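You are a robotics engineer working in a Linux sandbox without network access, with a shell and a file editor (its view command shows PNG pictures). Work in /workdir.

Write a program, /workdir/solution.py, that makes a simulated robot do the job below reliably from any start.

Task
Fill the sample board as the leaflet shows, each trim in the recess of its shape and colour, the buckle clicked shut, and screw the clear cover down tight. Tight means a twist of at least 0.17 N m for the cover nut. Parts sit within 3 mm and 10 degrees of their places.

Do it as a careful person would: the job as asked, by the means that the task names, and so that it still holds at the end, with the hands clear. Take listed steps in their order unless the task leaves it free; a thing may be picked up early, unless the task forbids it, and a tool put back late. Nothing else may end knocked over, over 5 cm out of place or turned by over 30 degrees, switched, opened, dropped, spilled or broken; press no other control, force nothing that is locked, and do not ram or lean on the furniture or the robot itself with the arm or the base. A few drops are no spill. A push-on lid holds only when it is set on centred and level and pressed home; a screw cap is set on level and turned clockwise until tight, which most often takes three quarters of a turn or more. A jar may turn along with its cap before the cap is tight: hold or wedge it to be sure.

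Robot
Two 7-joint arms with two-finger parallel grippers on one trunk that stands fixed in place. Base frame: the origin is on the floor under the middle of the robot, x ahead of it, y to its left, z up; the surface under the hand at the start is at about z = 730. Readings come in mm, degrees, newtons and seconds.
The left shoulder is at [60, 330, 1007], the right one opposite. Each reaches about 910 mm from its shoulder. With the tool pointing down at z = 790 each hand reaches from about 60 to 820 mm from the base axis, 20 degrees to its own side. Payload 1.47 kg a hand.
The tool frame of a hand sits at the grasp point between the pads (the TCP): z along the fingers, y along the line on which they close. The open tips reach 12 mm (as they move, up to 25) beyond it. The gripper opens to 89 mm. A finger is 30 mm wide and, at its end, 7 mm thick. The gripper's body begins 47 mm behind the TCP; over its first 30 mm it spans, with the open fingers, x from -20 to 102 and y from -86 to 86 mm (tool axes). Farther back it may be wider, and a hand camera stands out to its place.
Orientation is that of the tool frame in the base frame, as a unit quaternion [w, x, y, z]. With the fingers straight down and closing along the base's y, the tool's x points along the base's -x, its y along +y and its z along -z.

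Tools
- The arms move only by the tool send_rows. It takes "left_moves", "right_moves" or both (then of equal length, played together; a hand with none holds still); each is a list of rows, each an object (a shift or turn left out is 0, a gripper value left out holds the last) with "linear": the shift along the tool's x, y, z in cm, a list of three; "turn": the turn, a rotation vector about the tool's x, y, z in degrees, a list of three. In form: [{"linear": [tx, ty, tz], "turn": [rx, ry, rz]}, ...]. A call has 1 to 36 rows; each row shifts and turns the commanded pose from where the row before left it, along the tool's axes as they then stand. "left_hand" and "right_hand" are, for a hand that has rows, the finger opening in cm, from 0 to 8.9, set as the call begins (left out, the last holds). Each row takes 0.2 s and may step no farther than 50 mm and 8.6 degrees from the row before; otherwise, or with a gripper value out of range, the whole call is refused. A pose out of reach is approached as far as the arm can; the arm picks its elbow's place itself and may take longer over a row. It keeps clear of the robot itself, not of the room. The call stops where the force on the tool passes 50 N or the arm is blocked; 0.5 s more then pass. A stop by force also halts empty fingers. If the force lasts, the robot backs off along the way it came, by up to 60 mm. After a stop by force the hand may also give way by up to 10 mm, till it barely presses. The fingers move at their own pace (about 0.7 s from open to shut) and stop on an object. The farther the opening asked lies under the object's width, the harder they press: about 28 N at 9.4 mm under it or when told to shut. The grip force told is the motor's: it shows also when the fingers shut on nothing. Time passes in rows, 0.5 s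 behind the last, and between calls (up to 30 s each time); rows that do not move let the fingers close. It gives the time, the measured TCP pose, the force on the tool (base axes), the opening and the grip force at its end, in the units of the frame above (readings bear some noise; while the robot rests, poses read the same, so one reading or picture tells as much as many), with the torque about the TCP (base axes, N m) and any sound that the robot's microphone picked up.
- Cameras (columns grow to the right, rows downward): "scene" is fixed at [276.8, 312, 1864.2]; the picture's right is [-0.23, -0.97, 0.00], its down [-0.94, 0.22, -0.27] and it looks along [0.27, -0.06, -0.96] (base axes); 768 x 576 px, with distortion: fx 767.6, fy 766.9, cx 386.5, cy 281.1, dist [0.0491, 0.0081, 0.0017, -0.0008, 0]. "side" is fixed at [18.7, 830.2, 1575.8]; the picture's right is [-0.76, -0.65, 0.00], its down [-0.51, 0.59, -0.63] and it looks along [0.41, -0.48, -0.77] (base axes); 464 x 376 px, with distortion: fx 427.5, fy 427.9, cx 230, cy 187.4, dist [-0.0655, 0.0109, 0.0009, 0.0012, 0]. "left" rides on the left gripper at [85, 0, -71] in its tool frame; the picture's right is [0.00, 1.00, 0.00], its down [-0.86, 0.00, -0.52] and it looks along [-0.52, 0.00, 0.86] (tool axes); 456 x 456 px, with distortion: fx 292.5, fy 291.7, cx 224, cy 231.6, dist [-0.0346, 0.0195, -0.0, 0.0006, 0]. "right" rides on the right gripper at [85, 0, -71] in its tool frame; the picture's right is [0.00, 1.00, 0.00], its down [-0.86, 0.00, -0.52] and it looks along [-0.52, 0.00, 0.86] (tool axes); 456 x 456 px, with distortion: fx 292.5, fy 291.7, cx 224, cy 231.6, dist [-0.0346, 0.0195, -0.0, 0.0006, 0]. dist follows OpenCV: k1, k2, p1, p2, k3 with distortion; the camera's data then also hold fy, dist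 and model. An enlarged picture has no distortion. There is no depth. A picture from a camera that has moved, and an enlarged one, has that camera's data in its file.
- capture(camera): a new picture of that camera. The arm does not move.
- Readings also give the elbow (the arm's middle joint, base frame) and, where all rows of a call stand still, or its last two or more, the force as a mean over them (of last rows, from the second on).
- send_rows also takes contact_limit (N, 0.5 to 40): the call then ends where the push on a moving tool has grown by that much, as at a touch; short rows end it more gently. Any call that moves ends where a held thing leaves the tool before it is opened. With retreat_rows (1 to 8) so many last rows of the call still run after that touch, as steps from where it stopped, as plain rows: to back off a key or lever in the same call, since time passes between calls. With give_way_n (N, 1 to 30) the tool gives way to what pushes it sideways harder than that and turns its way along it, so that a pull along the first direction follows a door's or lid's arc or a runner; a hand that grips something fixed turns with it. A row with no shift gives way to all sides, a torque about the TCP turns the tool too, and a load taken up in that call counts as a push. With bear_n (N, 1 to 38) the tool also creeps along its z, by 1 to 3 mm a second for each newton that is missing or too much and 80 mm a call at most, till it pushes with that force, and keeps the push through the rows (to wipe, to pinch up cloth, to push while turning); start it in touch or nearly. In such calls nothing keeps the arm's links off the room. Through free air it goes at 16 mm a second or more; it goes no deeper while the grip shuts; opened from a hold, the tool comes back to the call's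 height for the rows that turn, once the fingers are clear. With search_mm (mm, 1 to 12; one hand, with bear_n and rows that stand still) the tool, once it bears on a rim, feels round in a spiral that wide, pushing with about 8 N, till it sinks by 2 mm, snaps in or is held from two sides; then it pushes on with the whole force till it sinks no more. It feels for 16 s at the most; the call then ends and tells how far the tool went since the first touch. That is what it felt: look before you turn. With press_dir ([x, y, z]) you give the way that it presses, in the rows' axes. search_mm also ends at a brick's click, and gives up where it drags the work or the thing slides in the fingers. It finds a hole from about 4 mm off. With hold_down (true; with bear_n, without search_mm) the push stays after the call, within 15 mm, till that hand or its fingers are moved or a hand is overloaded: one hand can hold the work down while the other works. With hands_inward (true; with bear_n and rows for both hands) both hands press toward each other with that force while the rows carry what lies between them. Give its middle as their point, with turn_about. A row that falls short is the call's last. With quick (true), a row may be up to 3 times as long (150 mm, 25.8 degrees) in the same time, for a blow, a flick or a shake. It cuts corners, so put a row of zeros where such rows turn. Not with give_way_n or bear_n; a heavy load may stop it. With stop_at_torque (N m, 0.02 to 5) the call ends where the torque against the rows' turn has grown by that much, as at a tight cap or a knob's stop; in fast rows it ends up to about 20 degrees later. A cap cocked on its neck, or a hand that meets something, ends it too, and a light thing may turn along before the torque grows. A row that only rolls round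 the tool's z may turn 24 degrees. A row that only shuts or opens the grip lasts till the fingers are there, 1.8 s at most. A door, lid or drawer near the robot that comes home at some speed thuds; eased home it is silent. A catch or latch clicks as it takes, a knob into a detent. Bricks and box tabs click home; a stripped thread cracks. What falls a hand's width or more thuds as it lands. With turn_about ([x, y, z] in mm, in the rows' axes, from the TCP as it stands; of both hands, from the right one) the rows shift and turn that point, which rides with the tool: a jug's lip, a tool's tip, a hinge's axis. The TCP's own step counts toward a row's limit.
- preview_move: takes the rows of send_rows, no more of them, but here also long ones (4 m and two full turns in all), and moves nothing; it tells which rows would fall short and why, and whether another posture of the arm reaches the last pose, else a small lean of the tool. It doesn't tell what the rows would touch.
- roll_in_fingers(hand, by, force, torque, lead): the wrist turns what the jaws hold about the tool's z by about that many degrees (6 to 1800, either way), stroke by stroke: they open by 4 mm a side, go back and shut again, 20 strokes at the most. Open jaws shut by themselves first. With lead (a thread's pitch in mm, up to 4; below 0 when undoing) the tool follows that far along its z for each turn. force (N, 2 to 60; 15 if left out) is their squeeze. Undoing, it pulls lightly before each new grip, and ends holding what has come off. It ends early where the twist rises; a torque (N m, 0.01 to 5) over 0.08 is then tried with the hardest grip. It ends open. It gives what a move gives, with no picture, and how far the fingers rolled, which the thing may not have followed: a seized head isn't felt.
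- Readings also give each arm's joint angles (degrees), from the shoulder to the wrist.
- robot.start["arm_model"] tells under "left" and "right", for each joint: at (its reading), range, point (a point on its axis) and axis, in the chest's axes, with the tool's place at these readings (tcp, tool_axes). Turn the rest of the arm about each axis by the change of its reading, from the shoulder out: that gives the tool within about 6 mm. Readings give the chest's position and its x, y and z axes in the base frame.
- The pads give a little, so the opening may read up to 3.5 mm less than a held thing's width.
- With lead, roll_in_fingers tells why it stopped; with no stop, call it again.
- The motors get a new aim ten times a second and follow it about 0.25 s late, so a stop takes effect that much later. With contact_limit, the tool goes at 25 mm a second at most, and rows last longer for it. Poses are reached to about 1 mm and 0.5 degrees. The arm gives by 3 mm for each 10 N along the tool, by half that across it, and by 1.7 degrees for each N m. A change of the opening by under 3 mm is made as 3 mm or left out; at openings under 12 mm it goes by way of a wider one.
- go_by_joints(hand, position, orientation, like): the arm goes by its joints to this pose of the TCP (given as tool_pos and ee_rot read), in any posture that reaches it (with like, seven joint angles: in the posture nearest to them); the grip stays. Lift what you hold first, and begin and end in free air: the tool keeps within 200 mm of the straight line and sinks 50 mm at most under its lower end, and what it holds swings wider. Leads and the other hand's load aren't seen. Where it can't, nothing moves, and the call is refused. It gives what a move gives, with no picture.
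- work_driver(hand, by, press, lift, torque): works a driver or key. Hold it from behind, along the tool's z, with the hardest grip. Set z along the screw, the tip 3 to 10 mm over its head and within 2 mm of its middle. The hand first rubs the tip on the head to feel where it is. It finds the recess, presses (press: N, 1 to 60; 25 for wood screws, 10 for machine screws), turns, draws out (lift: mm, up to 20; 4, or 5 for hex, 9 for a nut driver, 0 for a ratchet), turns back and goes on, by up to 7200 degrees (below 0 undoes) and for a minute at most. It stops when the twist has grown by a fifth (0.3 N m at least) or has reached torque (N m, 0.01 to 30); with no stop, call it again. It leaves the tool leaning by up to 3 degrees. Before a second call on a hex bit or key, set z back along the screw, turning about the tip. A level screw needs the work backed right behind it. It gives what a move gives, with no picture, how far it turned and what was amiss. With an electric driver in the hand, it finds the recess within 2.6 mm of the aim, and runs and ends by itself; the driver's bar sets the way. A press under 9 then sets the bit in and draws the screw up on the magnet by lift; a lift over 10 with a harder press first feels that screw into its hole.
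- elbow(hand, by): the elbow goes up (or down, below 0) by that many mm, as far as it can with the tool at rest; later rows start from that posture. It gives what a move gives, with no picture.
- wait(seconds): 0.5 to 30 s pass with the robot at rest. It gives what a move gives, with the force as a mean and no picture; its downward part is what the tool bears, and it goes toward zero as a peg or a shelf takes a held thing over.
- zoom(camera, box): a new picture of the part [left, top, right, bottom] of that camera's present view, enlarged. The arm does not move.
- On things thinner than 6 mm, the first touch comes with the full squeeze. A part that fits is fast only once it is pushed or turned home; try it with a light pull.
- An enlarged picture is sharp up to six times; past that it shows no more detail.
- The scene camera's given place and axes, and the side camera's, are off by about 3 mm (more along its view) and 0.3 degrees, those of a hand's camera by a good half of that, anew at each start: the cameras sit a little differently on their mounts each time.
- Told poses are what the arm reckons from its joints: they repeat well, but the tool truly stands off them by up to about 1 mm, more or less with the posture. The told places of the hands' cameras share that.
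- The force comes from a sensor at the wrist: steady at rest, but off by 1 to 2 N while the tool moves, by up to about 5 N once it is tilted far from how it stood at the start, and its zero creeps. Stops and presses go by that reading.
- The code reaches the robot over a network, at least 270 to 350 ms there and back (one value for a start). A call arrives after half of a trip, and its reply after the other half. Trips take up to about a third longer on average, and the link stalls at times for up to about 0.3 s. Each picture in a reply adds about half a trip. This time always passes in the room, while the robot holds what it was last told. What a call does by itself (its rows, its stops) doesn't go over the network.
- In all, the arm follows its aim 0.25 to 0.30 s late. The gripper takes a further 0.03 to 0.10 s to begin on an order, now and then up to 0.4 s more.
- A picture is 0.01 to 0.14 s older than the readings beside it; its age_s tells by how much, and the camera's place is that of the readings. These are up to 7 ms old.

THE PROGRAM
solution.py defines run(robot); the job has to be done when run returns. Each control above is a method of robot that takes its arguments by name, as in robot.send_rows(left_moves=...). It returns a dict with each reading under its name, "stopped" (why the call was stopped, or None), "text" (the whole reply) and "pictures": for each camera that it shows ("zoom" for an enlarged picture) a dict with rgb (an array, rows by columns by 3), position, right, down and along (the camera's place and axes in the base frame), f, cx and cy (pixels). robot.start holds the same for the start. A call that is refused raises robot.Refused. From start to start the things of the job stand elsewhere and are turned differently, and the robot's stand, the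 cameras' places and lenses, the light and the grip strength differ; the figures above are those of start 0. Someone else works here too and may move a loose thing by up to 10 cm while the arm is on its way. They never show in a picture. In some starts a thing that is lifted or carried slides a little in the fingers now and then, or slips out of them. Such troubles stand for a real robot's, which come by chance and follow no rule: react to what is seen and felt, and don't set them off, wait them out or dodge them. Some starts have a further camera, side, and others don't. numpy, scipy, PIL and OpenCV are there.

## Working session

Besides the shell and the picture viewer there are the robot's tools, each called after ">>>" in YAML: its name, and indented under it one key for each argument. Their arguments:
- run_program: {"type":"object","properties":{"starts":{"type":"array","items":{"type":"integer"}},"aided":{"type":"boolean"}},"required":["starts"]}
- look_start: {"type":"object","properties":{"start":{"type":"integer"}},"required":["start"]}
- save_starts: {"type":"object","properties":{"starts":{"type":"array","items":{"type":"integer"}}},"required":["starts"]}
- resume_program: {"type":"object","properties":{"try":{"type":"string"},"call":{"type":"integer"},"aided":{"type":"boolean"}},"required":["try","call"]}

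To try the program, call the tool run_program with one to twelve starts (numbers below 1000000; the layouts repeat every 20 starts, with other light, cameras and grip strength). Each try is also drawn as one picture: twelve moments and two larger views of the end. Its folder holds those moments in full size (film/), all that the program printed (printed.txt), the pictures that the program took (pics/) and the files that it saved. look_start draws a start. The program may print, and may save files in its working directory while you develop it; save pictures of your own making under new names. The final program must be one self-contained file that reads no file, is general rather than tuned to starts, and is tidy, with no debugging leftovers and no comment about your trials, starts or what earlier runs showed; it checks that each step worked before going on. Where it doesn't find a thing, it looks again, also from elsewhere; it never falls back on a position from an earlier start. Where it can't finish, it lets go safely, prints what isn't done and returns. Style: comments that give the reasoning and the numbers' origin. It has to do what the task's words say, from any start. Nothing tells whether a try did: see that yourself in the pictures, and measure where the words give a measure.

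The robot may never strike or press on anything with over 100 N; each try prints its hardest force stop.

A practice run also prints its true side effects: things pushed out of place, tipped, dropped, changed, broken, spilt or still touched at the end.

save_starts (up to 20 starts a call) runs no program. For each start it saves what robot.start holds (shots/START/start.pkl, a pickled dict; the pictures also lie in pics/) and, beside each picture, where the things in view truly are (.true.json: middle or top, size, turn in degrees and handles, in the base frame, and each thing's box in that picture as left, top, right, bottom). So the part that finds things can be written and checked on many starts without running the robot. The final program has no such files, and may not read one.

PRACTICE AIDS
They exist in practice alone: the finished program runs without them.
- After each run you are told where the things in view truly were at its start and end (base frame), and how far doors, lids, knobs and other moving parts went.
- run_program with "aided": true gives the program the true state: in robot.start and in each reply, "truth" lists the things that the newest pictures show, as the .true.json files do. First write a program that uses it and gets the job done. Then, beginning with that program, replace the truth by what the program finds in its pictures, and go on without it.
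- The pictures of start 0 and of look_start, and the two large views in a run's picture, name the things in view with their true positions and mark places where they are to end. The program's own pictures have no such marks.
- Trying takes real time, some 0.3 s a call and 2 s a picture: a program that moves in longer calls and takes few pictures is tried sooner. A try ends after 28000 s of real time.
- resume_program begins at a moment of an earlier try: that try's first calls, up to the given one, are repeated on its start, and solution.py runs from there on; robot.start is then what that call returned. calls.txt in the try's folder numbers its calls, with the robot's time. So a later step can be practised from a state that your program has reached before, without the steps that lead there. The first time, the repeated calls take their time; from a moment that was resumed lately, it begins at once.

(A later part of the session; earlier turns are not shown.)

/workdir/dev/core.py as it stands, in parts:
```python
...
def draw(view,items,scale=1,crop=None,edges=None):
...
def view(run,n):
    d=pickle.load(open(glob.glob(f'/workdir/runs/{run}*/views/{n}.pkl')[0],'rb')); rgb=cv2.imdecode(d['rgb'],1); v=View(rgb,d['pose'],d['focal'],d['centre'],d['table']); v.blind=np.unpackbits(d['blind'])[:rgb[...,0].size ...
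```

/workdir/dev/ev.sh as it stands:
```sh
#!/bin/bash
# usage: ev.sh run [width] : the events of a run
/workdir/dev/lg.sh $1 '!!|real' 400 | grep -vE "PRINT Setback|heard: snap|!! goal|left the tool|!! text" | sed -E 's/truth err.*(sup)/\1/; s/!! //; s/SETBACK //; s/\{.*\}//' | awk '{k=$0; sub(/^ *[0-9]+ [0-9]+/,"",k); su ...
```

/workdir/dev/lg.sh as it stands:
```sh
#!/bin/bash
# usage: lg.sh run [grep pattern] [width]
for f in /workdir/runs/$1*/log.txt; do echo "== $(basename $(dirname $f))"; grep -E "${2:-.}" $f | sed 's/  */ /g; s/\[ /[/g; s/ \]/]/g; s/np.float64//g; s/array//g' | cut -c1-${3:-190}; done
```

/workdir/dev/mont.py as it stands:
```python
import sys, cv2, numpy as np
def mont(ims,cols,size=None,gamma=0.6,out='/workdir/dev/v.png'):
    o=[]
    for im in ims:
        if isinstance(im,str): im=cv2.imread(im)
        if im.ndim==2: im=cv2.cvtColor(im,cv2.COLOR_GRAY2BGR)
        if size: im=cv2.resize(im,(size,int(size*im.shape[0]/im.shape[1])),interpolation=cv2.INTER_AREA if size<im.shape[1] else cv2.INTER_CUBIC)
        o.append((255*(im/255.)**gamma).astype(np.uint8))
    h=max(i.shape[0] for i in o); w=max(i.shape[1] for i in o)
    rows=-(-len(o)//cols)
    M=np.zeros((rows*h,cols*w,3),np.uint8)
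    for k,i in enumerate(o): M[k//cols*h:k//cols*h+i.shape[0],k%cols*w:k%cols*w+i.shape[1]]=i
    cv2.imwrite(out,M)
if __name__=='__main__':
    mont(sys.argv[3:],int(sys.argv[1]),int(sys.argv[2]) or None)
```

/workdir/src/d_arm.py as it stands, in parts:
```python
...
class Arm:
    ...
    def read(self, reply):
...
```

>>> run_program:
  starts: [48,49,50,51,52,53,54,55,56,57,58,59]
  aided: true

```text
start 48: the program ran to its end; ended at 1311 s after 689 calls; force stops 0; side effects: none; picture: runs/025_start48/film.png
truly, at the start (base frame, mm): sample rope lock middle [415.0, -304.0, 736.0], turned 98.0 degrees; sample rope lock middle [237.0, -113.0, 736.0], turned -59.0 degrees; sample rope lock middle [314.0, -108.0, 736.0], turned 80.0 degrees; sample rope lock middle [594.0, -241.0, 736.0], turned -166.0 degrees; sample rope lock middle [318.0, -318.0, 736.0], turned -100.0 degrees; narrow ladder buckle middle [395.0, -150.0, 753.0], turned -90.0 degrees; medium ladder buckle middle [395.0, -210.0, 753.0], turned -90.0 degrees; wide ladder buckle middle [395.0, -75.0, 753.0], turned -90.0 degrees; narrow strap ring middle [460.0, -65.0, 752.0], turned -90.0 degrees; medium strap ring middle [460.0, -210.0, 752.0], turned -90.0 degrees; wide strap ring middle [460.0, -135.0, 752.0], turned -90.0 degrees; barrel toggle middle [604.0, -137.0, 743.0], turned -115.0 degrees; barrel toggle middle [569.0, -23.0, 743.0], turned 74.0 degrees; barrel toggle middle [283.0, -218.0, 743.0], turned 95.0 degrees; buckle socket middle [236.0, -203.0, 737.0], turned 1.0 degrees; board cover middle [391.0, 513.0, 743.0], turned -34.0 degrees
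truly, at the end (base frame, mm): sample rope lock middle [487.0, 249.0, 748.0], turned -89.0 degrees; sample rope lock middle [487.0, 200.0, 748.0], turned -90.0 degrees; sample rope lock middle [488.0, 150.0, 748.0], turned -89.0 degrees; sample rope lock middle [488.0, 100.0, 748.0], turned -90.0 degrees; sample rope lock middle [489.0, 50.0, 748.0], turned -89.0 degrees; narrow ladder buckle middle [425.0, 267.0, 746.0], turned -90.0 degrees; medium ladder buckle middle [425.0, 230.0, 746.0], turned -89.0 degrees; wide ladder buckle middle [425.0, 182.0, 746.0], turned -90.0 degrees; narrow strap ring middle [426.0, 127.0, 745.0], turned -90.0 degrees; medium strap ring middle [426.0, 87.0, 745.0], turned -90.0 degrees; wide strap ring middle [427.0, 38.0, 745.0], turned -89.0 degrees; barrel toggle middle [356.0, 253.0, 755.0], turned 91.0 degrees; barrel toggle middle [356.0, 215.0, 755.0], turned -88.0 degrees; barrel toggle middle [356.0, 176.0, 755.0], turned 91.0 degrees; buckle socket middle [356.0, 106.0, 749.0], turned 0.0 degrees; board cover middle [413.0, 149.0, 783.0], turned -90.0 degrees

start 49: the program ran to its end; ended at 1523 s after 798 calls; force stops 0; side effects: none; picture: runs/025_start49/film.png
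truly, at the start (base frame, mm): sample rope lock middle [238.0, 138.0, 736.0], turned -117.0 degrees; sample rope lock middle [325.0, 40.0, 736.0], turned 23.0 degrees; sample rope lock middle [228.0, 33.0, 736.0], turned -139.0 degrees; sample rope lock middle [238.0, -171.0, 736.0], turned -9.0 degrees; sample rope lock middle [418.0, -244.0, 736.0], turned -71.0 degrees; narrow ladder buckle middle [397.0, -44.0, 753.0], turned -91.0 degrees; medium ladder buckle middle [397.0, -104.0, 753.0], turned -91.0 degrees; wide ladder buckle middle [398.0, 31.0, 753.0], turned -91.0 degrees; narrow strap ring middle [463.0, 40.0, 752.0], turned -91.0 degrees; medium strap ring middle [462.0, -105.0, 752.0], turned -91.0 degrees; wide strap ring middle [463.0, -30.0, 752.0], turned -91.0 degrees; barrel toggle middle [296.0, -177.0, 743.0], turned -114.0 degrees; barrel toggle middle [519.0, -197.0, 743.0], turned -3.0 degrees; barrel toggle middle [521.0, 62.0, 755.0], turned 161.0 degrees; buckle socket middle [230.0, -65.0, 737.0], turned -20.0 degrees; board cover middle [377.0, 620.0, 743.0], turned 61.0 degrees
truly, at the end (base frame, mm): sample rope lock middle [487.0, 350.0, 748.0], turned -90.0 degrees; sample rope lock middle [488.0, 301.0, 748.0], turned -91.0 degrees; sample rope lock middle [487.0, 251.0, 748.0], turned -89.0 degrees; sample rope lock middle [487.0, 202.0, 748.0], turned -90.0 degrees; sample rope lock middle [488.0, 151.0, 748.0], turned -90.0 degrees; narrow ladder buckle middle [426.0, 369.0, 746.0], turned -90.0 degrees; medium ladder buckle middle [426.0, 332.0, 746.0], turned -90.0 degrees; wide ladder buckle middle [426.0, 284.0, 746.0], turned -90.0 degrees; narrow strap ring middle [426.0, 229.0, 745.0], turned -90.0 degrees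; medium strap ring middle [426.0, 189.0, 745.0], turned -90.0 degrees; wide strap ring middle [427.0, 140.0, 745.0], turned -90.0 degrees; barrel toggle middle [356.0, 355.0, 755.0], turned 91.0 degrees; barrel toggle middle [356.0, 317.0, 755.0], turned -91.0 degrees; barrel toggle middle [356.0, 279.0, 755.0], turned 91.0 degrees; buckle socket middle [356.0, 209.0, 749.0], turned 0.0 degrees; board cover middle [414.0, 251.0, 783.0], turned 90.0 degrees

start 50: the program ran to its end; ended at 2026 s after 1068 calls; force stops 0; side effects: none; picture: runs/025_start50/film.png
truly, at the start (base frame, mm): sample rope lock middle [298.0, 98.0, 736.0], turned -44.0 degrees; sample rope lock middle [331.0, -97.0, 736.0], turned -115.0 degrees; sample rope lock middle [358.0, -363.0, 736.0], turned -9.0 degrees; sample rope lock middle [448.0, -324.0, 736.0], turned 16.0 degrees; sample rope lock middle [665.0, -94.0, 736.0], turned -70.0 degrees; narrow ladder buckle middle [445.0, -150.0, 753.0], turned -90.0 degrees; medium ladder buckle middle [445.0, -210.0, 753.0], turned -90.0 degrees; wide ladder buckle middle [445.0, -75.0, 753.0], turned -90.0 degrees; narrow strap ring middle [510.0, -65.0, 752.0], turned -90.0 degrees; medium strap ring middle [510.0, -210.0, 752.0], turned -90.0 degrees; wide strap ring middle [510.0, -135.0, 752.0], turned -90.0 degrees; barrel toggle middle [666.0, -185.0, 743.0], turned 121.0 degrees; barrel toggle middle [652.0, -250.0, 743.0], turned -88.0 degrees; barrel toggle middle [308.0, 45.0, 743.0], turned 113.0 degrees; buckle socket middle [264.0, -200.0, 737.0], turned -3.0 degrees; board cover middle [436.0, 491.0, 742.0], turned -23.0 degrees
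truly, at the end (base frame, mm): sample rope lock middle [539.0, 252.0, 748.0], turned -90.0 degrees; sample rope lock middle [540.0, 203.0, 748.0], turned -91.0 degrees; sample rope lock middle [539.0, 153.0, 748.0], turned -90.0 degrees; sample rope lock middle [539.0, 103.0, 748.0], turned -90.0 degrees; sample rope lock middle [539.0, 53.0, 748.0], turned -90.0 degrees; narrow ladder buckle middle [478.0, 271.0, 746.0], turned -90.0 degrees; medium ladder buckle middle [478.0, 233.0, 746.0], turned -90.0 degrees; wide ladder buckle middle [478.0, 186.0, 746.0], turned -90.0 degrees; narrow strap ring middle [477.0, 130.0, 745.0], turned -91.0 degrees; medium strap ring middle [478.0, 90.0, 745.0], turned -91.0 degrees; wide strap ring middle [478.0, 41.0, 745.0], turned -90.0 degrees; barrel toggle middle [408.0, 256.0, 755.0], turned -91.0 degrees; barrel toggle middle [407.0, 218.0, 755.0], turned 91.0 degrees; barrel toggle middle [407.0, 181.0, 755.0], turned 90.0 degrees; buckle socket middle [407.0, 110.0, 749.0], turned 1.0 degrees; board cover middle [466.0, 153.0, 783.0], turned -90.0 degrees

start 51: the program ran to its end; ended at 1395 s after 660 calls; force stops 1, the hardest at 50 N; side effects: none; picture: runs/025_start51/film.png
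truly, at the start (base frame, mm): sample rope lock middle [228.0, -37.0, 736.0], turned -157.0 degrees; sample rope lock middle [334.0, -82.0, 736.0], turned 1.0 degrees; sample rope lock middle [268.0, 48.0, 736.0], turned 90.0 degrees; sample rope lock middle [313.0, -336.0, 736.0], turned -160.0 degrees; sample rope lock middle [329.0, -149.0, 736.0], turned 121.0 degrees; narrow ladder buckle middle [402.0, -150.0, 753.0], turned -91.0 degrees; medium ladder buckle middle [401.0, -210.0, 753.0], turned -91.0 degrees; wide ladder buckle middle [403.0, -75.0, 753.0], turned -91.0 degrees; narrow strap ring middle [468.0, -66.0, 752.0], turned -91.0 degrees; medium strap ring middle [466.0, -211.0, 752.0], turned -91.0 degrees; wide strap ring middle [467.0, -136.0, 752.0], turned -91.0 degrees; barrel toggle middle [613.0, -213.0, 743.0], turned 149.0 degrees; barrel toggle middle [286.0, -269.0, 743.0], turned -70.0 degrees; barrel toggle middle [590.0, -131.0, 743.0], turned 107.0 degrees; buckle socket middle [215.0, -113.0, 737.0], turned -2.0 degrees; board cover middle [453.0, 517.0, 743.0], turned 164.0 degrees
truly, at the end (base frame, mm): sample rope lock middle [489.0, 250.0, 748.0], turned -90.0 degrees; sample rope lock middle [488.0, 200.0, 748.0], turned -90.0 degrees; sample rope lock middle [489.0, 150.0, 748.0], turned -90.0 degrees; sample rope lock middle [488.0, 100.0, 748.0], turned -89.0 degrees; sample rope lock middle [489.0, 50.0, 748.0], turned -90.0 degrees; narrow ladder buckle middle [438.0, -73.0, 746.0], turned -90.0 degrees; medium ladder buckle middle [427.0, 230.0, 746.0], turned -90.0 degrees; wide ladder buckle middle [427.0, 183.0, 746.0], turned -90.0 degrees; narrow strap ring middle [427.0, 127.0, 745.0], turned -90.0 degrees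; medium strap ring middle [427.0, 88.0, 745.0], turned -90.0 degrees; wide strap ring middle [428.0, 39.0, 745.0], turned -90.0 degrees; barrel toggle middle [357.0, 254.0, 755.0], turned -91.0 degrees; barrel toggle middle [357.0, 216.0, 755.0], turned -85.0 degrees; barrel toggle middle [358.0, 178.0, 755.0], turned 90.0 degrees; buckle socket middle [357.0, 108.0, 749.0], turned 0.0 degrees; board cover middle [453.0, 517.0, 743.0], turned 164.0 degrees

start 52: the program ran to its end; ended at 1536 s after 768 calls; force stops 0; side effects: none; picture: runs/025_start52/film.png
truly, at the start (base frame, mm): sample rope lock middle [409.0, -145.0, 736.0], turned -170.0 degrees; sample rope lock middle [367.0, -294.0, 736.0], turned 115.0 degrees; sample rope lock middle [350.0, -81.0, 736.0], turned -81.0 degrees; sample rope lock middle [408.0, -83.0, 736.0], turned 91.0 degrees; sample rope lock middle [512.0, -283.0, 736.0], turned 47.0 degrees; narrow ladder buckle middle [485.0, -91.0, 753.0], turned -94.0 degrees; medium ladder buckle middle [480.0, -151.0, 753.0], turned -94.0 degrees; wide ladder buckle middle [491.0, -16.0, 753.0], turned -94.0 degrees; narrow strap ring middle [556.0, -11.0, 752.0], turned -94.0 degrees; medium strap ring middle [545.0, -156.0, 752.0], turned -94.0 degrees; wide strap ring middle [551.0, -81.0, 752.0], turned -94.0 degrees; barrel toggle middle [718.0, -35.0, 743.0], turned 77.0 degrees; barrel toggle middle [700.0, -164.0, 743.0], turned 94.0 degrees; barrel toggle middle [344.0, -245.0, 743.0], turned -32.0 degrees; buckle socket middle [330.0, -180.0, 737.0], turned -14.0 degrees; board cover middle [485.0, 497.0, 743.0], turned 6.0 degrees
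truly, at the end (base frame, mm): sample rope lock middle [588.0, 301.0, 748.0], turned -90.0 degrees; sample rope lock middle [588.0, 252.0, 748.0], turned -90.0 degrees; sample rope lock middle [588.0, 202.0, 748.0], turned -90.0 degrees; sample rope lock middle [588.0, 151.0, 748.0], turned -90.0 degrees; sample rope lock middle [588.0, 101.0, 748.0], turned -90.0 degrees; narrow ladder buckle middle [527.0, 319.0, 746.0], turned -90.0 degrees; medium ladder buckle middle [527.0, 281.0, 746.0], turned -90.0 degrees; wide ladder buckle middle [527.0, 235.0, 746.0], turned -90.0 degrees; narrow strap ring middle [526.0, 179.0, 745.0], turned -88.0 degrees; medium strap ring middle [527.0, 139.0, 745.0], turned -90.0 degrees; wide strap ring middle [527.0, 90.0, 745.0], turned -90.0 degrees; barrel toggle middle [457.0, 305.0, 755.0], turned 90.0 degrees; barrel toggle middle [456.0, 267.0, 755.0], turned -89.0 degrees; barrel toggle middle [456.0, 229.0, 755.0], turned -88.0 degrees; buckle socket middle [457.0, 159.0, 749.0], turned 0.0 degrees; board cover middle [514.0, 201.0, 783.0], turned 90.0 degrees

start 53: the program ran to its end; ended at 1277 s after 644 calls; force stops 0; side effects: none; picture: runs/025_start53/film.png
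truly, at the start (base frame, mm): sample rope lock middle [326.0, -139.0, 736.0], turned -145.0 degrees; sample rope lock middle [257.0, 43.0, 736.0], turned -75.0 degrees; sample rope lock middle [387.0, 105.0, 736.0], turned -100.0 degrees; sample rope lock middle [362.0, -63.0, 736.0], turned 44.0 degrees; sample rope lock middle [673.0, -75.0, 736.0], turned 6.0 degrees; narrow ladder buckle middle [463.0, -6.0, 753.0], turned -85.0 degrees; medium ladder buckle middle [467.0, -66.0, 753.0], turned -85.0 degrees; wide ladder buckle middle [456.0, 68.0, 753.0], turned -85.0 degrees; narrow strap ring middle [520.0, 83.0, 752.0], turned -85.0 degrees; medium strap ring middle [532.0, -61.0, 752.0], turned -85.0 degrees; wide strap ring middle [526.0, 14.0, 752.0], turned -85.0 degrees; barrel toggle middle [351.0, -61.0, 754.0], turned -57.0 degrees; barrel toggle middle [356.0, 51.0, 743.0], turned -172.0 degrees; barrel toggle middle [713.0, -76.0, 743.0], turned -63.0 degrees; buckle socket middle [365.0, 19.0, 737.0], turned -11.0 degrees; board cover middle [406.0, 594.0, 743.0], turned 6.0 degrees
truly, at the end (base frame, mm): sample rope lock middle [539.0, 400.0, 748.0], turned -90.0 degrees; sample rope lock middle [537.0, 351.0, 748.0], turned -90.0 degrees; sample rope lock middle [538.0, 301.0, 748.0], turned -90.0 degrees; sample rope lock middle [538.0, 251.0, 748.0], turned -90.0 degrees; sample rope lock middle [464.0, 137.0, 743.0], turned -176.0 degrees; narrow ladder buckle middle [477.0, 418.0, 746.0], turned -90.0 degrees; medium ladder buckle middle [476.0, 381.0, 746.0], turned -90.0 degrees; wide ladder buckle middle [476.0, 333.0, 746.0], turned -90.0 degrees; narrow strap ring middle [476.0, 278.0, 745.0], turned -90.0 degrees; medium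 strap ring middle [476.0, 238.0, 745.0], turned -91.0 degrees; wide strap ring middle [477.0, 189.0, 745.0], turned -90.0 degrees; barrel toggle middle [406.0, 404.0, 755.0], turned -87.0 degrees; barrel toggle middle [407.0, 367.0, 755.0], turned -89.0 degrees; barrel toggle middle [406.0, 328.0, 755.0], turned 90.0 degrees; buckle socket middle [407.0, 259.0, 749.0], turned 0.0 degrees; board cover middle [406.0, 594.0, 743.0], turned 6.0 degrees

start 54: the program ran to its end; ended at 1443 s after 720 calls; force stops 0; side effects: none; picture: runs/025_start54/film.png
truly, at the start (base frame, mm): sample rope lock middle [312.0, -343.0, 736.0], turned 113.0 degrees; sample rope lock middle [262.0, 50.0, 736.0], turned 153.0 degrees; sample rope lock middle [378.0, -56.0, 736.0], turned -42.0 degrees; sample rope lock middle [284.0, -136.0, 736.0], turned -24.0 degrees; sample rope lock middle [472.0, -311.0, 736.0], turned -36.0 degrees; narrow ladder buckle middle [457.0, -147.0, 753.0], turned -92.0 degrees; medium ladder buckle middle [455.0, -207.0, 753.0], turned -92.0 degrees; wide ladder buckle middle [460.0, -72.0, 753.0], turned -92.0 degrees; narrow strap ring middle [525.0, -64.0, 752.0], turned -92.0 degrees; medium strap ring middle [520.0, -209.0, 752.0], turned -92.0 degrees; wide strap ring middle [523.0, -134.0, 752.0], turned -92.0 degrees; barrel toggle middle [647.0, -232.0, 743.0], turned 105.0 degrees; barrel toggle middle [316.0, 126.0, 743.0], turned -24.0 degrees; barrel toggle middle [400.0, -269.0, 737.0], turned 115.0 degrees; buckle socket middle [311.0, -201.0, 737.0], turned 2.0 degrees; board cover middle [458.0, 458.0, 743.0], turned -14.0 degrees
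truly, at the end (base frame, mm): sample rope lock middle [538.0, 251.0, 748.0], turned -90.0 degrees; sample rope lock middle [538.0, 201.0, 748.0], turned -90.0 degrees; sample rope lock middle [538.0, 151.0, 748.0], turned -90.0 degrees; sample rope lock middle [538.0, 101.0, 748.0], turned -90.0 degrees; sample rope lock middle [538.0, 51.0, 748.0], turned -90.0 degrees; narrow ladder buckle middle [477.0, 269.0, 746.0], turned -90.0 degrees; medium ladder buckle middle [476.0, 231.0, 746.0], turned -90.0 degrees; wide ladder buckle middle [476.0, 185.0, 746.0], turned -90.0 degrees; narrow strap ring middle [476.0, 129.0, 745.0], turned -90.0 degrees; medium strap ring middle [476.0, 89.0, 745.0], turned -91.0 degrees; wide strap ring middle [476.0, 40.0, 745.0], turned -90.0 degrees; barrel toggle middle [406.0, 255.0, 755.0], turned -90.0 degrees; barrel toggle middle [406.0, 218.0, 755.0], turned -89.0 degrees; barrel toggle middle [407.0, 179.0, 755.0], turned -86.0 degrees; buckle socket middle [406.0, 110.0, 749.0], turned 0.0 degrees; board cover middle [465.0, 152.0, 783.0], turned -90.0 degrees

start 55: the program ran to its end; ended at 1635 s after 829 calls; force stops 0; side effects: none; picture: runs/025_start55/film.png
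truly, at the start (base frame, mm): sample rope lock middle [322.0, 101.0, 736.0], turned -75.0 degrees; sample rope lock middle [443.0, -285.0, 736.0], turned 173.0 degrees; sample rope lock middle [804.0, -116.0, 736.0], turned 84.0 degrees; sample rope lock middle [367.0, 207.0, 736.0], turned 65.0 degrees; sample rope lock middle [336.0, -69.0, 736.0], turned 164.0 degrees; narrow ladder buckle middle [495.0, -100.0, 753.0], turned -90.0 degrees; medium ladder buckle middle [495.0, -160.0, 753.0], turned -90.0 degrees; wide ladder buckle middle [495.0, -25.0, 753.0], turned -90.0 degrees; narrow strap ring middle [560.0, -15.0, 752.0], turned -90.0 degrees; medium strap ring middle [560.0, -160.0, 752.0], turned -90.0 degrees; wide strap ring middle [560.0, -85.0, 752.0], turned -90.0 degrees; barrel toggle middle [665.0, -41.0, 743.0], turned -117.0 degrees; barrel toggle middle [461.0, -290.0, 754.0], turned -78.0 degrees; barrel toggle middle [355.0, 103.0, 743.0], turned 153.0 degrees; buckle socket middle [379.0, -188.0, 737.0], turned 18.0 degrees; board cover middle [455.0, 555.0, 743.0], turned -110.0 degrees
truly, at the end (base frame, mm): sample rope lock middle [588.0, 300.0, 748.0], turned -90.0 degrees; sample rope lock middle [588.0, 250.0, 748.0], turned -91.0 degrees; sample rope lock middle [587.0, 200.0, 748.0], turned -90.0 degrees; sample rope lock middle [587.0, 150.0, 748.0], turned -91.0 degrees; sample rope lock middle [586.0, 100.0, 748.0], turned -91.0 degrees; narrow ladder buckle middle [526.0, 319.0, 746.0], turned -90.0 degrees; medium ladder buckle middle [527.0, 281.0, 746.0], turned -90.0 degrees; wide ladder buckle middle [526.0, 233.0, 746.0], turned -90.0 degrees; narrow strap ring middle [525.0, 179.0, 745.0], turned -91.0 degrees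; medium strap ring middle [526.0, 138.0, 745.0], turned -90.0 degrees; wide strap ring middle [525.0, 89.0, 745.0], turned -91.0 degrees; barrel toggle middle [456.0, 304.0, 755.0], turned 91.0 degrees; barrel toggle middle [456.0, 267.0, 755.0], turned 90.0 degrees; barrel toggle middle [456.0, 229.0, 755.0], turned 91.0 degrees; buckle socket middle [456.0, 159.0, 749.0], turned 0.0 degrees; board cover middle [514.0, 200.0, 783.0], turned -90.0 degrees

start 56: the program ran to its end; ended at 1603 s after 825 calls; force stops 0; side effects: none; picture: runs/025_start56/film.png
truly, at the start (base frame, mm): sample rope lock middle [402.0, 90.0, 736.0], turned 130.0 degrees; sample rope lock middle [408.0, -206.0, 736.0], turned -21.0 degrees; sample rope lock middle [445.0, -18.0, 736.0], turned 3.0 degrees; sample rope lock middle [543.0, -243.0, 736.0], turned -114.0 degrees; sample rope lock middle [478.0, -133.0, 736.0], turned -78.0 degrees; narrow ladder buckle middle [545.0, -50.0, 753.0], turned -90.0 degrees; medium ladder buckle middle [545.0, -110.0, 753.0], turned -90.0 degrees; wide ladder buckle middle [545.0, 25.0, 753.0], turned -90.0 degrees; narrow strap ring middle [610.0, 35.0, 752.0], turned -90.0 degrees; medium strap ring middle [610.0, -110.0, 752.0], turned -90.0 degrees; wide strap ring middle [610.0, -35.0, 752.0], turned -90.0 degrees; barrel toggle middle [362.0, -57.0, 743.0], turned -168.0 degrees; barrel toggle middle [413.0, 22.0, 743.0], turned 122.0 degrees; barrel toggle middle [596.0, -170.0, 737.0], turned -170.0 degrees; buckle socket middle [375.0, -112.0, 737.0], turned -12.0 degrees; board cover middle [544.0, 570.0, 743.0], turned -6.0 degrees
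truly, at the end (base frame, mm): sample rope lock middle [639.0, 351.0, 748.0], turned -90.0 degrees; sample rope lock middle [633.0, 92.0, 744.0], turned -180.0 degrees; sample rope lock middle [638.0, 251.0, 748.0], turned -90.0 degrees; sample rope lock middle [639.0, 201.0, 748.0], turned -90.0 degrees; sample rope lock middle [639.0, 150.0, 748.0], turned -90.0 degrees; narrow ladder buckle middle [577.0, 369.0, 746.0], turned -90.0 degrees; medium ladder buckle middle [577.0, 331.0, 746.0], turned -90.0 degrees; wide ladder buckle middle [577.0, 284.0, 746.0], turned -90.0 degrees; narrow strap ring middle [577.0, 228.0, 745.0], turned -90.0 degrees; medium strap ring middle [578.0, 188.0, 745.0], turned -90.0 degrees; wide strap ring middle [577.0, 139.0, 745.0], turned -90.0 degrees; barrel toggle middle [507.0, 354.0, 755.0], turned 89.0 degrees; barrel toggle middle [506.0, 317.0, 755.0], turned 90.0 degrees; barrel toggle middle [596.0, -170.0, 737.0], turned -170.0 degrees; buckle socket middle [507.0, 208.0, 749.0], turned 0.0 degrees; board cover middle [544.0, 570.0, 743.0], turned -6.0 degrees

start 57: the program ran to its end; ended at 1422 s after 722 calls; force stops 0; side effects: none; picture: runs/025_start57/film.png
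truly, at the start (base frame, mm): sample rope lock middle [401.0, 318.0, 736.0], turned -146.0 degrees; sample rope lock middle [550.0, -283.0, 736.0], turned -2.0 degrees; sample rope lock middle [405.0, -286.0, 736.0], turned -69.0 degrees; sample rope lock middle [469.0, -52.0, 736.0], turned -137.0 degrees; sample rope lock middle [381.0, -28.0, 736.0], turned 88.0 degrees; narrow ladder buckle middle [545.0, -100.0, 753.0], turned -90.0 degrees; medium ladder buckle middle [545.0, -160.0, 753.0], turned -90.0 degrees; wide ladder buckle middle [545.0, -25.0, 753.0], turned -90.0 degrees; narrow strap ring middle [610.0, -15.0, 752.0], turned -90.0 degrees; medium strap ring middle [610.0, -160.0, 752.0], turned -90.0 degrees; wide strap ring middle [610.0, -85.0, 752.0], turned -90.0 degrees; barrel toggle middle [715.0, 270.0, 756.0], turned -59.0 degrees; barrel toggle middle [441.0, -148.0, 743.0], turned 80.0 degrees; barrel toggle middle [711.0, 162.0, 743.0], turned 50.0 degrees; buckle socket middle [373.0, -188.0, 737.0], turned 21.0 degrees; board cover middle [526.0, 533.0, 742.0], turned -29.0 degrees
truly, at the end (base frame, mm): sample rope lock middle [637.0, 301.0, 748.0], turned -90.0 degrees; sample rope lock middle [637.0, 251.0, 748.0], turned -90.0 degrees; sample rope lock middle [637.0, 200.0, 748.0], turned -90.0 degrees; sample rope lock middle [636.0, 151.0, 748.0], turned -90.0 degrees; sample rope lock middle [637.0, 101.0, 748.0], turned -91.0 degrees; narrow ladder buckle middle [575.0, 319.0, 746.0], turned -90.0 degrees; medium ladder buckle middle [575.0, 281.0, 746.0], turned -90.0 degrees; wide ladder buckle middle [575.0, 234.0, 746.0], turned -90.0 degrees; narrow strap ring middle [576.0, 178.0, 745.0], turned -90.0 degrees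; medium strap ring middle [575.0, 138.0, 745.0], turned -90.0 degrees; wide strap ring middle [575.0, 90.0, 745.0], turned -91.0 degrees; barrel toggle middle [505.0, 304.0, 755.0], turned -84.0 degrees; barrel toggle middle [505.0, 267.0, 755.0], turned -90.0 degrees; barrel toggle middle [505.0, 229.0, 755.0], turned -88.0 degrees; buckle socket middle [506.0, 159.0, 749.0], turned 0.0 degrees; board cover middle [564.0, 200.0, 783.0], turned -90.0 degrees

start 58: the program ran to its end; ended at 1373 s after 716 calls; force stops 0; side effects: none; picture: runs/025_start58/film.png
truly, at the start (base frame, mm): sample rope lock middle [243.0, 197.0, 736.0], turned 7.0 degrees; sample rope lock middle [234.0, 72.0, 736.0], turned 140.0 degrees; sample rope lock middle [235.0, -236.0, 736.0], turned 50.0 degrees; sample rope lock middle [315.0, -77.0, 736.0], turned 63.0 degrees; sample rope lock middle [351.0, -255.0, 736.0], turned -29.0 degrees; narrow ladder buckle middle [395.0, -50.0, 753.0], turned -90.0 degrees; medium ladder buckle middle [395.0, -110.0, 753.0], turned -90.0 degrees; wide ladder buckle middle [395.0, 25.0, 753.0], turned -90.0 degrees; narrow strap ring middle [460.0, 35.0, 752.0], turned -90.0 degrees; medium strap ring middle [460.0, -110.0, 752.0], turned -90.0 degrees; wide strap ring middle [460.0, -35.0, 752.0], turned -90.0 degrees; barrel toggle middle [576.0, -86.0, 743.0], turned -140.0 degrees; barrel toggle middle [310.0, 64.0, 743.0], turned -145.0 degrees; barrel toggle middle [298.0, -110.0, 743.0], turned 76.0 degrees; buckle socket middle [239.0, -110.0, 737.0], turned 7.0 degrees; board cover middle [377.0, 565.0, 743.0], turned -2.0 degrees
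truly, at the end (base frame, mm): sample rope lock middle [488.0, 350.0, 748.0], turned -90.0 degrees; sample rope lock middle [488.0, 300.0, 748.0], turned -89.0 degrees; sample rope lock middle [488.0, 250.0, 748.0], turned -90.0 degrees; sample rope lock middle [488.0, 201.0, 748.0], turned -90.0 degrees; sample rope lock middle [488.0, 151.0, 748.0], turned -90.0 degrees; narrow ladder buckle middle [427.0, 369.0, 746.0], turned -90.0 degrees; medium ladder buckle middle [426.0, 330.0, 746.0], turned -90.0 degrees; wide ladder buckle middle [427.0, 283.0, 746.0], turned -90.0 degrees; narrow strap ring middle [427.0, 228.0, 745.0], turned -90.0 degrees; medium strap ring middle [427.0, 188.0, 745.0], turned -90.0 degrees; wide strap ring middle [427.0, 139.0, 745.0], turned -90.0 degrees; barrel toggle middle [357.0, 354.0, 755.0], turned 91.0 degrees; barrel toggle middle [356.0, 316.0, 755.0], turned 89.0 degrees; barrel toggle middle [356.0, 279.0, 755.0], turned -90.0 degrees; buckle socket middle [357.0, 208.0, 749.0], turned 0.0 degrees; board cover middle [414.0, 250.0, 783.0], turned -90.0 degrees

start 59: the program ran to its end; ended at 1385 s after 746 calls; force stops 0; side effects: none; picture: runs/025_start59/film.png
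truly, at the start (base frame, mm): sample rope lock middle [385.0, -75.0, 736.0], turned -40.0 degrees; sample rope lock middle [366.0, 23.0, 736.0], turned -92.0 degrees; sample rope lock middle [302.0, -47.0, 736.0], turned -95.0 degrees; sample rope lock middle [287.0, -222.0, 736.0], turned 150.0 degrees; sample rope lock middle [305.0, 158.0, 736.0], turned 130.0 degrees; narrow ladder buckle middle [470.0, -97.0, 753.0], turned -84.0 degrees; medium ladder buckle middle [476.0, -157.0, 753.0], turned -84.0 degrees; wide ladder buckle middle [462.0, -23.0, 753.0], turned -84.0 degrees; narrow strap ring middle [525.0, -6.0, 752.0], turned -84.0 degrees; medium strap ring middle [541.0, -150.0, 752.0], turned -84.0 degrees; wide strap ring middle [533.0, -76.0, 752.0], turned -84.0 degrees; barrel toggle middle [248.0, 72.0, 743.0], turned 67.0 degrees; barrel toggle middle [309.0, -36.0, 754.0], turned 21.0 degrees; barrel toggle middle [343.0, -197.0, 743.0], turned -49.0 degrees; buckle socket middle [286.0, -112.0, 737.0], turned 18.0 degrees; board cover middle [424.0, 612.0, 743.0], turned 66.0 degrees
truly, at the end (base frame, mm): sample rope lock middle [538.0, 351.0, 748.0], turned -90.0 degrees; sample rope lock middle [538.0, 300.0, 748.0], turned -90.0 degrees; sample rope lock middle [538.0, 251.0, 748.0], turned -90.0 degrees; sample rope lock middle [538.0, 201.0, 748.0], turned -90.0 degrees; sample rope lock middle [538.0, 150.0, 748.0], turned -90.0 degrees; narrow ladder buckle middle [477.0, 368.0, 746.0], turned -90.0 degrees; medium ladder buckle middle [476.0, 330.0, 746.0], turned -90.0 degrees; wide ladder buckle middle [476.0, 284.0, 746.0], turned -90.0 degrees; narrow strap ring middle [477.0, 229.0, 745.0], turned -90.0 degrees;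 medium strap ring middle [477.0, 188.0, 745.0], turned -90.0 degrees; wide strap ring middle [477.0, 139.0, 745.0], turned -90.0 degrees; barrel toggle middle [406.0, 354.0, 755.0], turned -90.0 degrees; barrel toggle middle [406.0, 317.0, 755.0], turned 90.0 degrees; barrel toggle middle [407.0, 278.0, 755.0], turned -87.0 degrees; buckle socket middle [406.0, 208.0, 749.0], turned 0.0 degrees; board cover middle [465.0, 250.0, 783.0], turned 90.0 degrees
```

```bash
cd /workdir; dev/ev.sh 025 130 100
```

```text
== 025_start48
 420 834 NOT seated 38 mm strap ring [-1.7 -0.47 1.2] yaw -1.0 tilt 3.8 sup [0.82] view 131
 689 1311 PRINT The board is filled and its cover is tight.
 689 1311 real 1832  cpu 119
== 025_start49
 59 123 NOT seated blue rope lock [0.43 0.92 0.49] yaw -0.1 tilt 6.1 sup [0.81] view 15
 78 152 NOT seated blue rope lock [-1.76 -0.84 1.05] yaw -0.5 tilt 3.6 sup [0.78] view 22
 150 290 in lower the red rope lock has slipped sup [] view 48
 503 924 REFUSED go_by_joints it found no way there; nothing moved
 504 929 in pass_over the right hand did not get where it should sup [] view 156
 518 961 REFUSED go_by_joints it found no way there; nothing moved
 519 966 in pass_over the right hand did not get where it should sup [] view 157
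 533 1000 REFUSED go_by_joints it found no way there; nothing moved
 534 1006 in pass_over the right hand did not get where it should sup [] view 158
 548 1038 REFUSED go_by_joints it found no way there; nothing moved
 549 1044 in pass_over the right hand did not get where it should sup [] view 159
 563 1075 REFUSED go_by_joints it found no way there; nothing moved
 564 1081 in pass_over the right hand did not get where it should sup [] view 160
 578 1112 REFUSED go_by_joints it found no way there; nothing moved
 579 1117 in pass_over the right hand did not get where it should sup [] view 161
 593 1149 REFUSED go_by_joints it found no way there; nothing moved
 594 1154 in pass_over the right hand did not get where it should sup [] view 162
 608 1186 REFUSED go_by_joints it found no way there; nothing moved
 609 1192 in pass_over the right hand did not get where it should sup [] view 163
 633 1236 in pass_over the near cover nut has slipped sup [] view 167
 790 1523 PRINT Not done: far cover nut.
 790 1523 real 1846  cpu 208
== 025_start50
 244 510 NOT seated 25 mm strap ring [-0.4 -0.84 0.4] yaw 1.0 tilt 4.6 sup [0.79] view 66
 284 569 NOT seated 25 mm strap ring [-0.4 0.53 1.24] yaw 0.4 tilt 5.0 sup [0.77] view 73
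 306 603 NOT seated 25 mm strap ring [-0.31 -0.78 0.52] yaw -0.5 tilt 4.6 sup [0.79] view 80
 365 693 NOT seated 20 mm strap ring [-0.46 0.24 0.93] yaw 0.2 tilt 5.3 sup [0.77] view 94
 390 730 NOT seated 20 mm strap ring [-2.47 -0.49 1.2] yaw 1.6 tilt 7.2 sup [0.74] view 101
 430 790 NOT seated 20 mm strap ring [-0.88 -0.08 0.83] yaw 1.9 tilt 4.8 sup [0.64] view 108
 470 849 NOT seated 20 mm strap ring [-0.8 -0.75 0.9] yaw -0.7 tilt 6.1 sup [0.81] view 115
 470 849 in seat_trim it does not go into its recess sup [] view 115
 487 877 NOT seated 20 mm strap ring [-0.98 -0.78 0.83] yaw -0.7 tilt 6.3 sup [0.81] view 118
 527 938 NOT seated 20 mm strap ring [-0.34 0.5 1.07] yaw -0.1 tilt 5.7 sup [0.82] view 125
1068 2026 PRINT The board is filled and its cover is tight.
1068 2026 real 2508  cpu 185
== 025_start51
 86 192 in take the yellow rope lock is not where it was sup [0.86] view 25
 87 194 stopped send_rows stopped in row 2 (left hand): the force on the tool passed its limit at 50 N (the readings are from afte
 87 194 in pass_over the left hand did not get where it should sup [] view 25
 282 557 in pass_over the 20 mm ladder buckle has slipped sup [] view 88
 303 599 in take the 20 mm ladder buckle is not where it was sup [0.91] view 92
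 336 670 in locate the 20 mm ladder buckle is not where it was sup [0.03, 0.03, 0.03, 0.2] view 98
 421 838 in take the 20 mm ladder buckle is not where it was sup [0.91] view 114
 433 850 in seat_trim the 20 mm ladder buckle is where no hand can get at it sup [] view 115
 462 914 in locate the 20 mm ladder buckle is not where it was sup [0.02, 0.02, 0.02, 0.13] view 121
 515 1032 NOT seated pink toggle [0.13 -0.56 0.03] yaw 6.6 tilt 0.3 sup [0.77] view 136
 660 1395 PRINT Not done: 20 mm ladder buckle, cover, far cover nut, near cover nut.
 660 1395 real 1419  cpu 181
== 025_start52
 210 409 NOT seated 20 mm strap ring [-1.46 0.32 1.38] yaw 0.0 tilt 6.6 sup [0.77] view 67
 238 452 NOT seated 20 mm strap ring [-0.72 0.48 1.3] yaw 2.6 tilt 5.6 sup [0.78] view 74
 406 830 in locate the orange toggle is not where it was sup [0.02, 0.02, 0.02, 0.12] view 128
 768 1536 PRINT The board is filled and its cover is tight.
 768 1536 real 1983  cpu 165
== 025_start53
 68 166 in pass_over the blue rope lock has slipped sup [] view 14
 79 177 in seat_trim the blue rope lock is where no hand can get at it sup [] view 15
 94 206 in locate the blue rope lock is not where it was sup [0.11, 0.11, 0.11, 0.36] view 18
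 144 300 in seat_trim the blue rope lock is where no hand can get at it sup [] view 26
 537 1042 NOT seated purple toggle [-0.21 -0.33 -0.34] yaw 158.8 tilt 0.9 sup [0.9] view 134
 566 1114 in pass_over the orange toggle has slipped sup [] view 144
 644 1276 PRINT Not done: blue rope lock, cover, far cover nut, near cover nut.
 644 1276 real 1449  cpu 193
== 025_start54
 645 1305 PRINT The near cover nut binds too early; turning it back.
 720 1442 PRINT The board is filled and its cover is tight.
 720 1442 real 1986  cpu 141
== 025_start55
 165 389 in locate the white rope lock is not where it was sup [0.08, 0.08, 0.08, 0.47] view 44
 388 800 NOT seated purple toggle [-8.06 -0.03 2.74] yaw 12.0 tilt 0.0 sup [] view 115
 532 1089 in pass_over the cover has slipped sup [] view 154
 713 1417 in take the near cover nut has slipped sup [0.84] view 195
 829 1635 PRINT The board is filled and its cover is tight.
 829 1635 real 2122  cpu 154
== 025_start56
 74 172 in pass_over the green rope lock has slipped sup [] view 18
 136 299 in pass_over the red rope lock has slipped sup [] view 36
 163 350 in seat_trim the red rope lock is where no hand can get at it sup [] view 40
 181 381 in locate the red rope lock is not where it was sup [0.11, 0.11, 0.11, 0.38] view 43
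 192 394 in seat_trim the red rope lock is where no hand can get at it sup [] view 44
 216 428 in locate the red rope lock is not where it was sup [0.09, 0.09, 0.08, 0.37] view 48
 301 542 in seat_trim the red rope lock is where no hand can get at it sup [] view 61
 500 880 NOT seated buckle socket [-1.69 0.16 1.62] yaw 0.0 tilt 4.1 sup [0.82] view 119
 527 931 in seat_trim the pink toggle is where no hand can get at it sup [] view 128
 825 1603 PRINT Not done: red rope lock, pink toggle, cover, far cover nut, near cover nut.
 825 1603 real 1620  cpu 202
== 025_start57
 206 436 in locate the 25 mm strap ring is not where it was sup [0.01, 0.01, 0.01, 0.12] view 58
 722 1422 PRINT The board is filled and its cover is tight.
 722 1422 real 1923  cpu 126
== 025_start58
 84 176 in locate the yellow rope lock is not where it was sup [0.06, 0.07, 0.07, 0.44] view 24
 590 1122 REFUSED go_by_joints it found no way there; nothing moved
 715 1373 PRINT The board is filled and its cover is tight.
 715 1373 real 1920  cpu 132
```

```bash
cd /workdir && dev/ev.sh 025_start59 130; cat > dev/f1.py <<'E'
exec(open('/workdir/dev/core.py').read())
ims=[]
for run,n in (('025_start53',16),('025_start53',18),('025_start56',42),('025_start56',43),('025_start51',91),('025_start51',92),('025_start51',25)):
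    v=view(run,n); ims.append(draw(v,[],380/v.size[1]))
ims.append(draw(view('025_start56',129),[],crop=(np.array([596,-170,7]),60,380)))
ims[0]=draw(view('025_start53',15),[],crop=(np.array([464,137,7]),60,380))
mont(ims,4,gamma=1)
E
python3 dev/f1.py; dev/lg.sh 025_start51 . 170 | awk '($1>=78 && $1<=100)||($1>=290 && $1<=304)' | cut -c1-170;  dev/lg.sh 025_start49 . 170 | awk '($1>=498 && $1<=505)' | cut -c1-170
```

```text
== 025_start59
 373 742 in locate the buckle plug is not where it was sup [0.01, 0.01, 0.01, 0.12] view 121
 746 1385 PRINT The board is filled and its cover is tight.
 746 1385 real 2000  cpu 132
 78 175 track [0.27 -0.31 0.02] -0.0 sup [0.9] view 22
 78 175 SEATED green rope lock [0.04 -0.52 -0.61] yaw 0.2 tilt 1.6 truth err [-0.19 -0.69 -0.] -1 tilt 0 sup [0.77] view 22
 82 184 locate yellow rope lock [268.1 47.97 1.03] yaw 89.9 tilt 0.0 moved [-0.31 -0.09 1.03] truth err [0.1 -0.03 0.58] -0 tilt 0 sup [0.11, 0.11, 0.19, 0.81] view 24
 86 192 !! SETBACK in take the yellow rope lock is not where it was sup [0.86] view 25
 86 192 !! PRINT Setback with the yellow rope lock: the yellow rope lock is not where it was.
 87 194 !! stopped send_rows stopped in row 2 (left hand): the force on the tool passed its limit at 50 N (the readings are from after the stop); the commanded pose is no
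 87 194 !! SETBACK in pass_over the left hand did not get where it should sup [] view 25
 87 194 !! goal [172.87 640.1 320.] yaw -110.0 tilt 180.0 at [269.2 46.9 36.4] yaw 89.9 tilt 179.7 [67.4 3.2 -13.5 153.5 1.7 23.2 -37.6]
 87 194 !! PRINT Setback with the yellow rope lock: the left hand did not get where it should.
 88 199 !! text ['stops so far: 1, the hardest at 50 N']
 98 202 recheck lost [] board True
 98 202 survey [414.71 150.05 1.06] yaw -89.9 tilt 0.0 missing [] sup [0.83] view 26
 100 215 set out left [-52. 380. 320. 180. 0. 0.] [51. -19. 1. 122. 0. 77. -0.]
 293 567 recheck lost [] board True
 293 567 survey [415.05 150.19 1.12] yaw -89.9 tilt 0.0 missing [] sup [0.88] view 89
 295 582 set out left [-47. 540. 320. 180. -0. 0.] [45. 12. 2. 88. -0. 80. 0.]
 296 587 !! text ['stops so far: 1, the hardest at 50 N']
 298 591 !! text ['stops so far: 1, the hardest at 50 N']
 299 591 locate 20 mm ladder buckle [437.24 -72.42 12.79] yaw -89.8 tilt 0.0 moved [1.53 -0.41 -6.21] truth err [0.24 -0.42 0.79] 0 tilt 0 sup [0.12, 0.19, 0.76, 0.76] vi
 300 595 !! text ['stops so far: 1, the hardest at 50 N']
 301 596 !! text ['stops so far: 1, the hardest at 50 N']
 303 599 !! text ['stops so far: 1, the hardest at 50 N']
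 303 599 !! SETBACK in take the 20 mm ladder buckle is not where it was sup [0.91] view 92
 303 599 !! PRINT Setback with the 20 mm ladder buckle: the 20 mm ladder buckle is not where it was.
 304 607 !! text ['stops so far: 1, the hardest at 50 N']
 499 904 cover [414.74 251.46 41.82] yaw 90.6 tilt 0.1 rel [-0.52 0.07 41.23] yaw -179.6 tilt 0.1 sup [0.81, 0.82] view 156
 499 904 DONE lay_cover cover
 503 924 !! REFUSED go_by_joints it found no way there; nothing moved
 504 929 !! text ['right hand out of reach, approached as far as the arm can: row 19 (row 19: the arm would meet the other arm; short by 27.0 mm and 4.0 degrees)']
 504 929 !! SETBACK in pass_over the right hand did not get where it should sup [] view 156
 504 929 !! goal [223.65 323.55 73.87] yaw -72.3 tilt 180.0 at [244.6 308. 88.9] yaw -75.9 tilt 179.7 [60.5 49.5 20.5 71.3 -17.3 62.2 -21.6]
 504 929 !! PRINT Setback with the far cover nut: the right hand did not get where it should.
```

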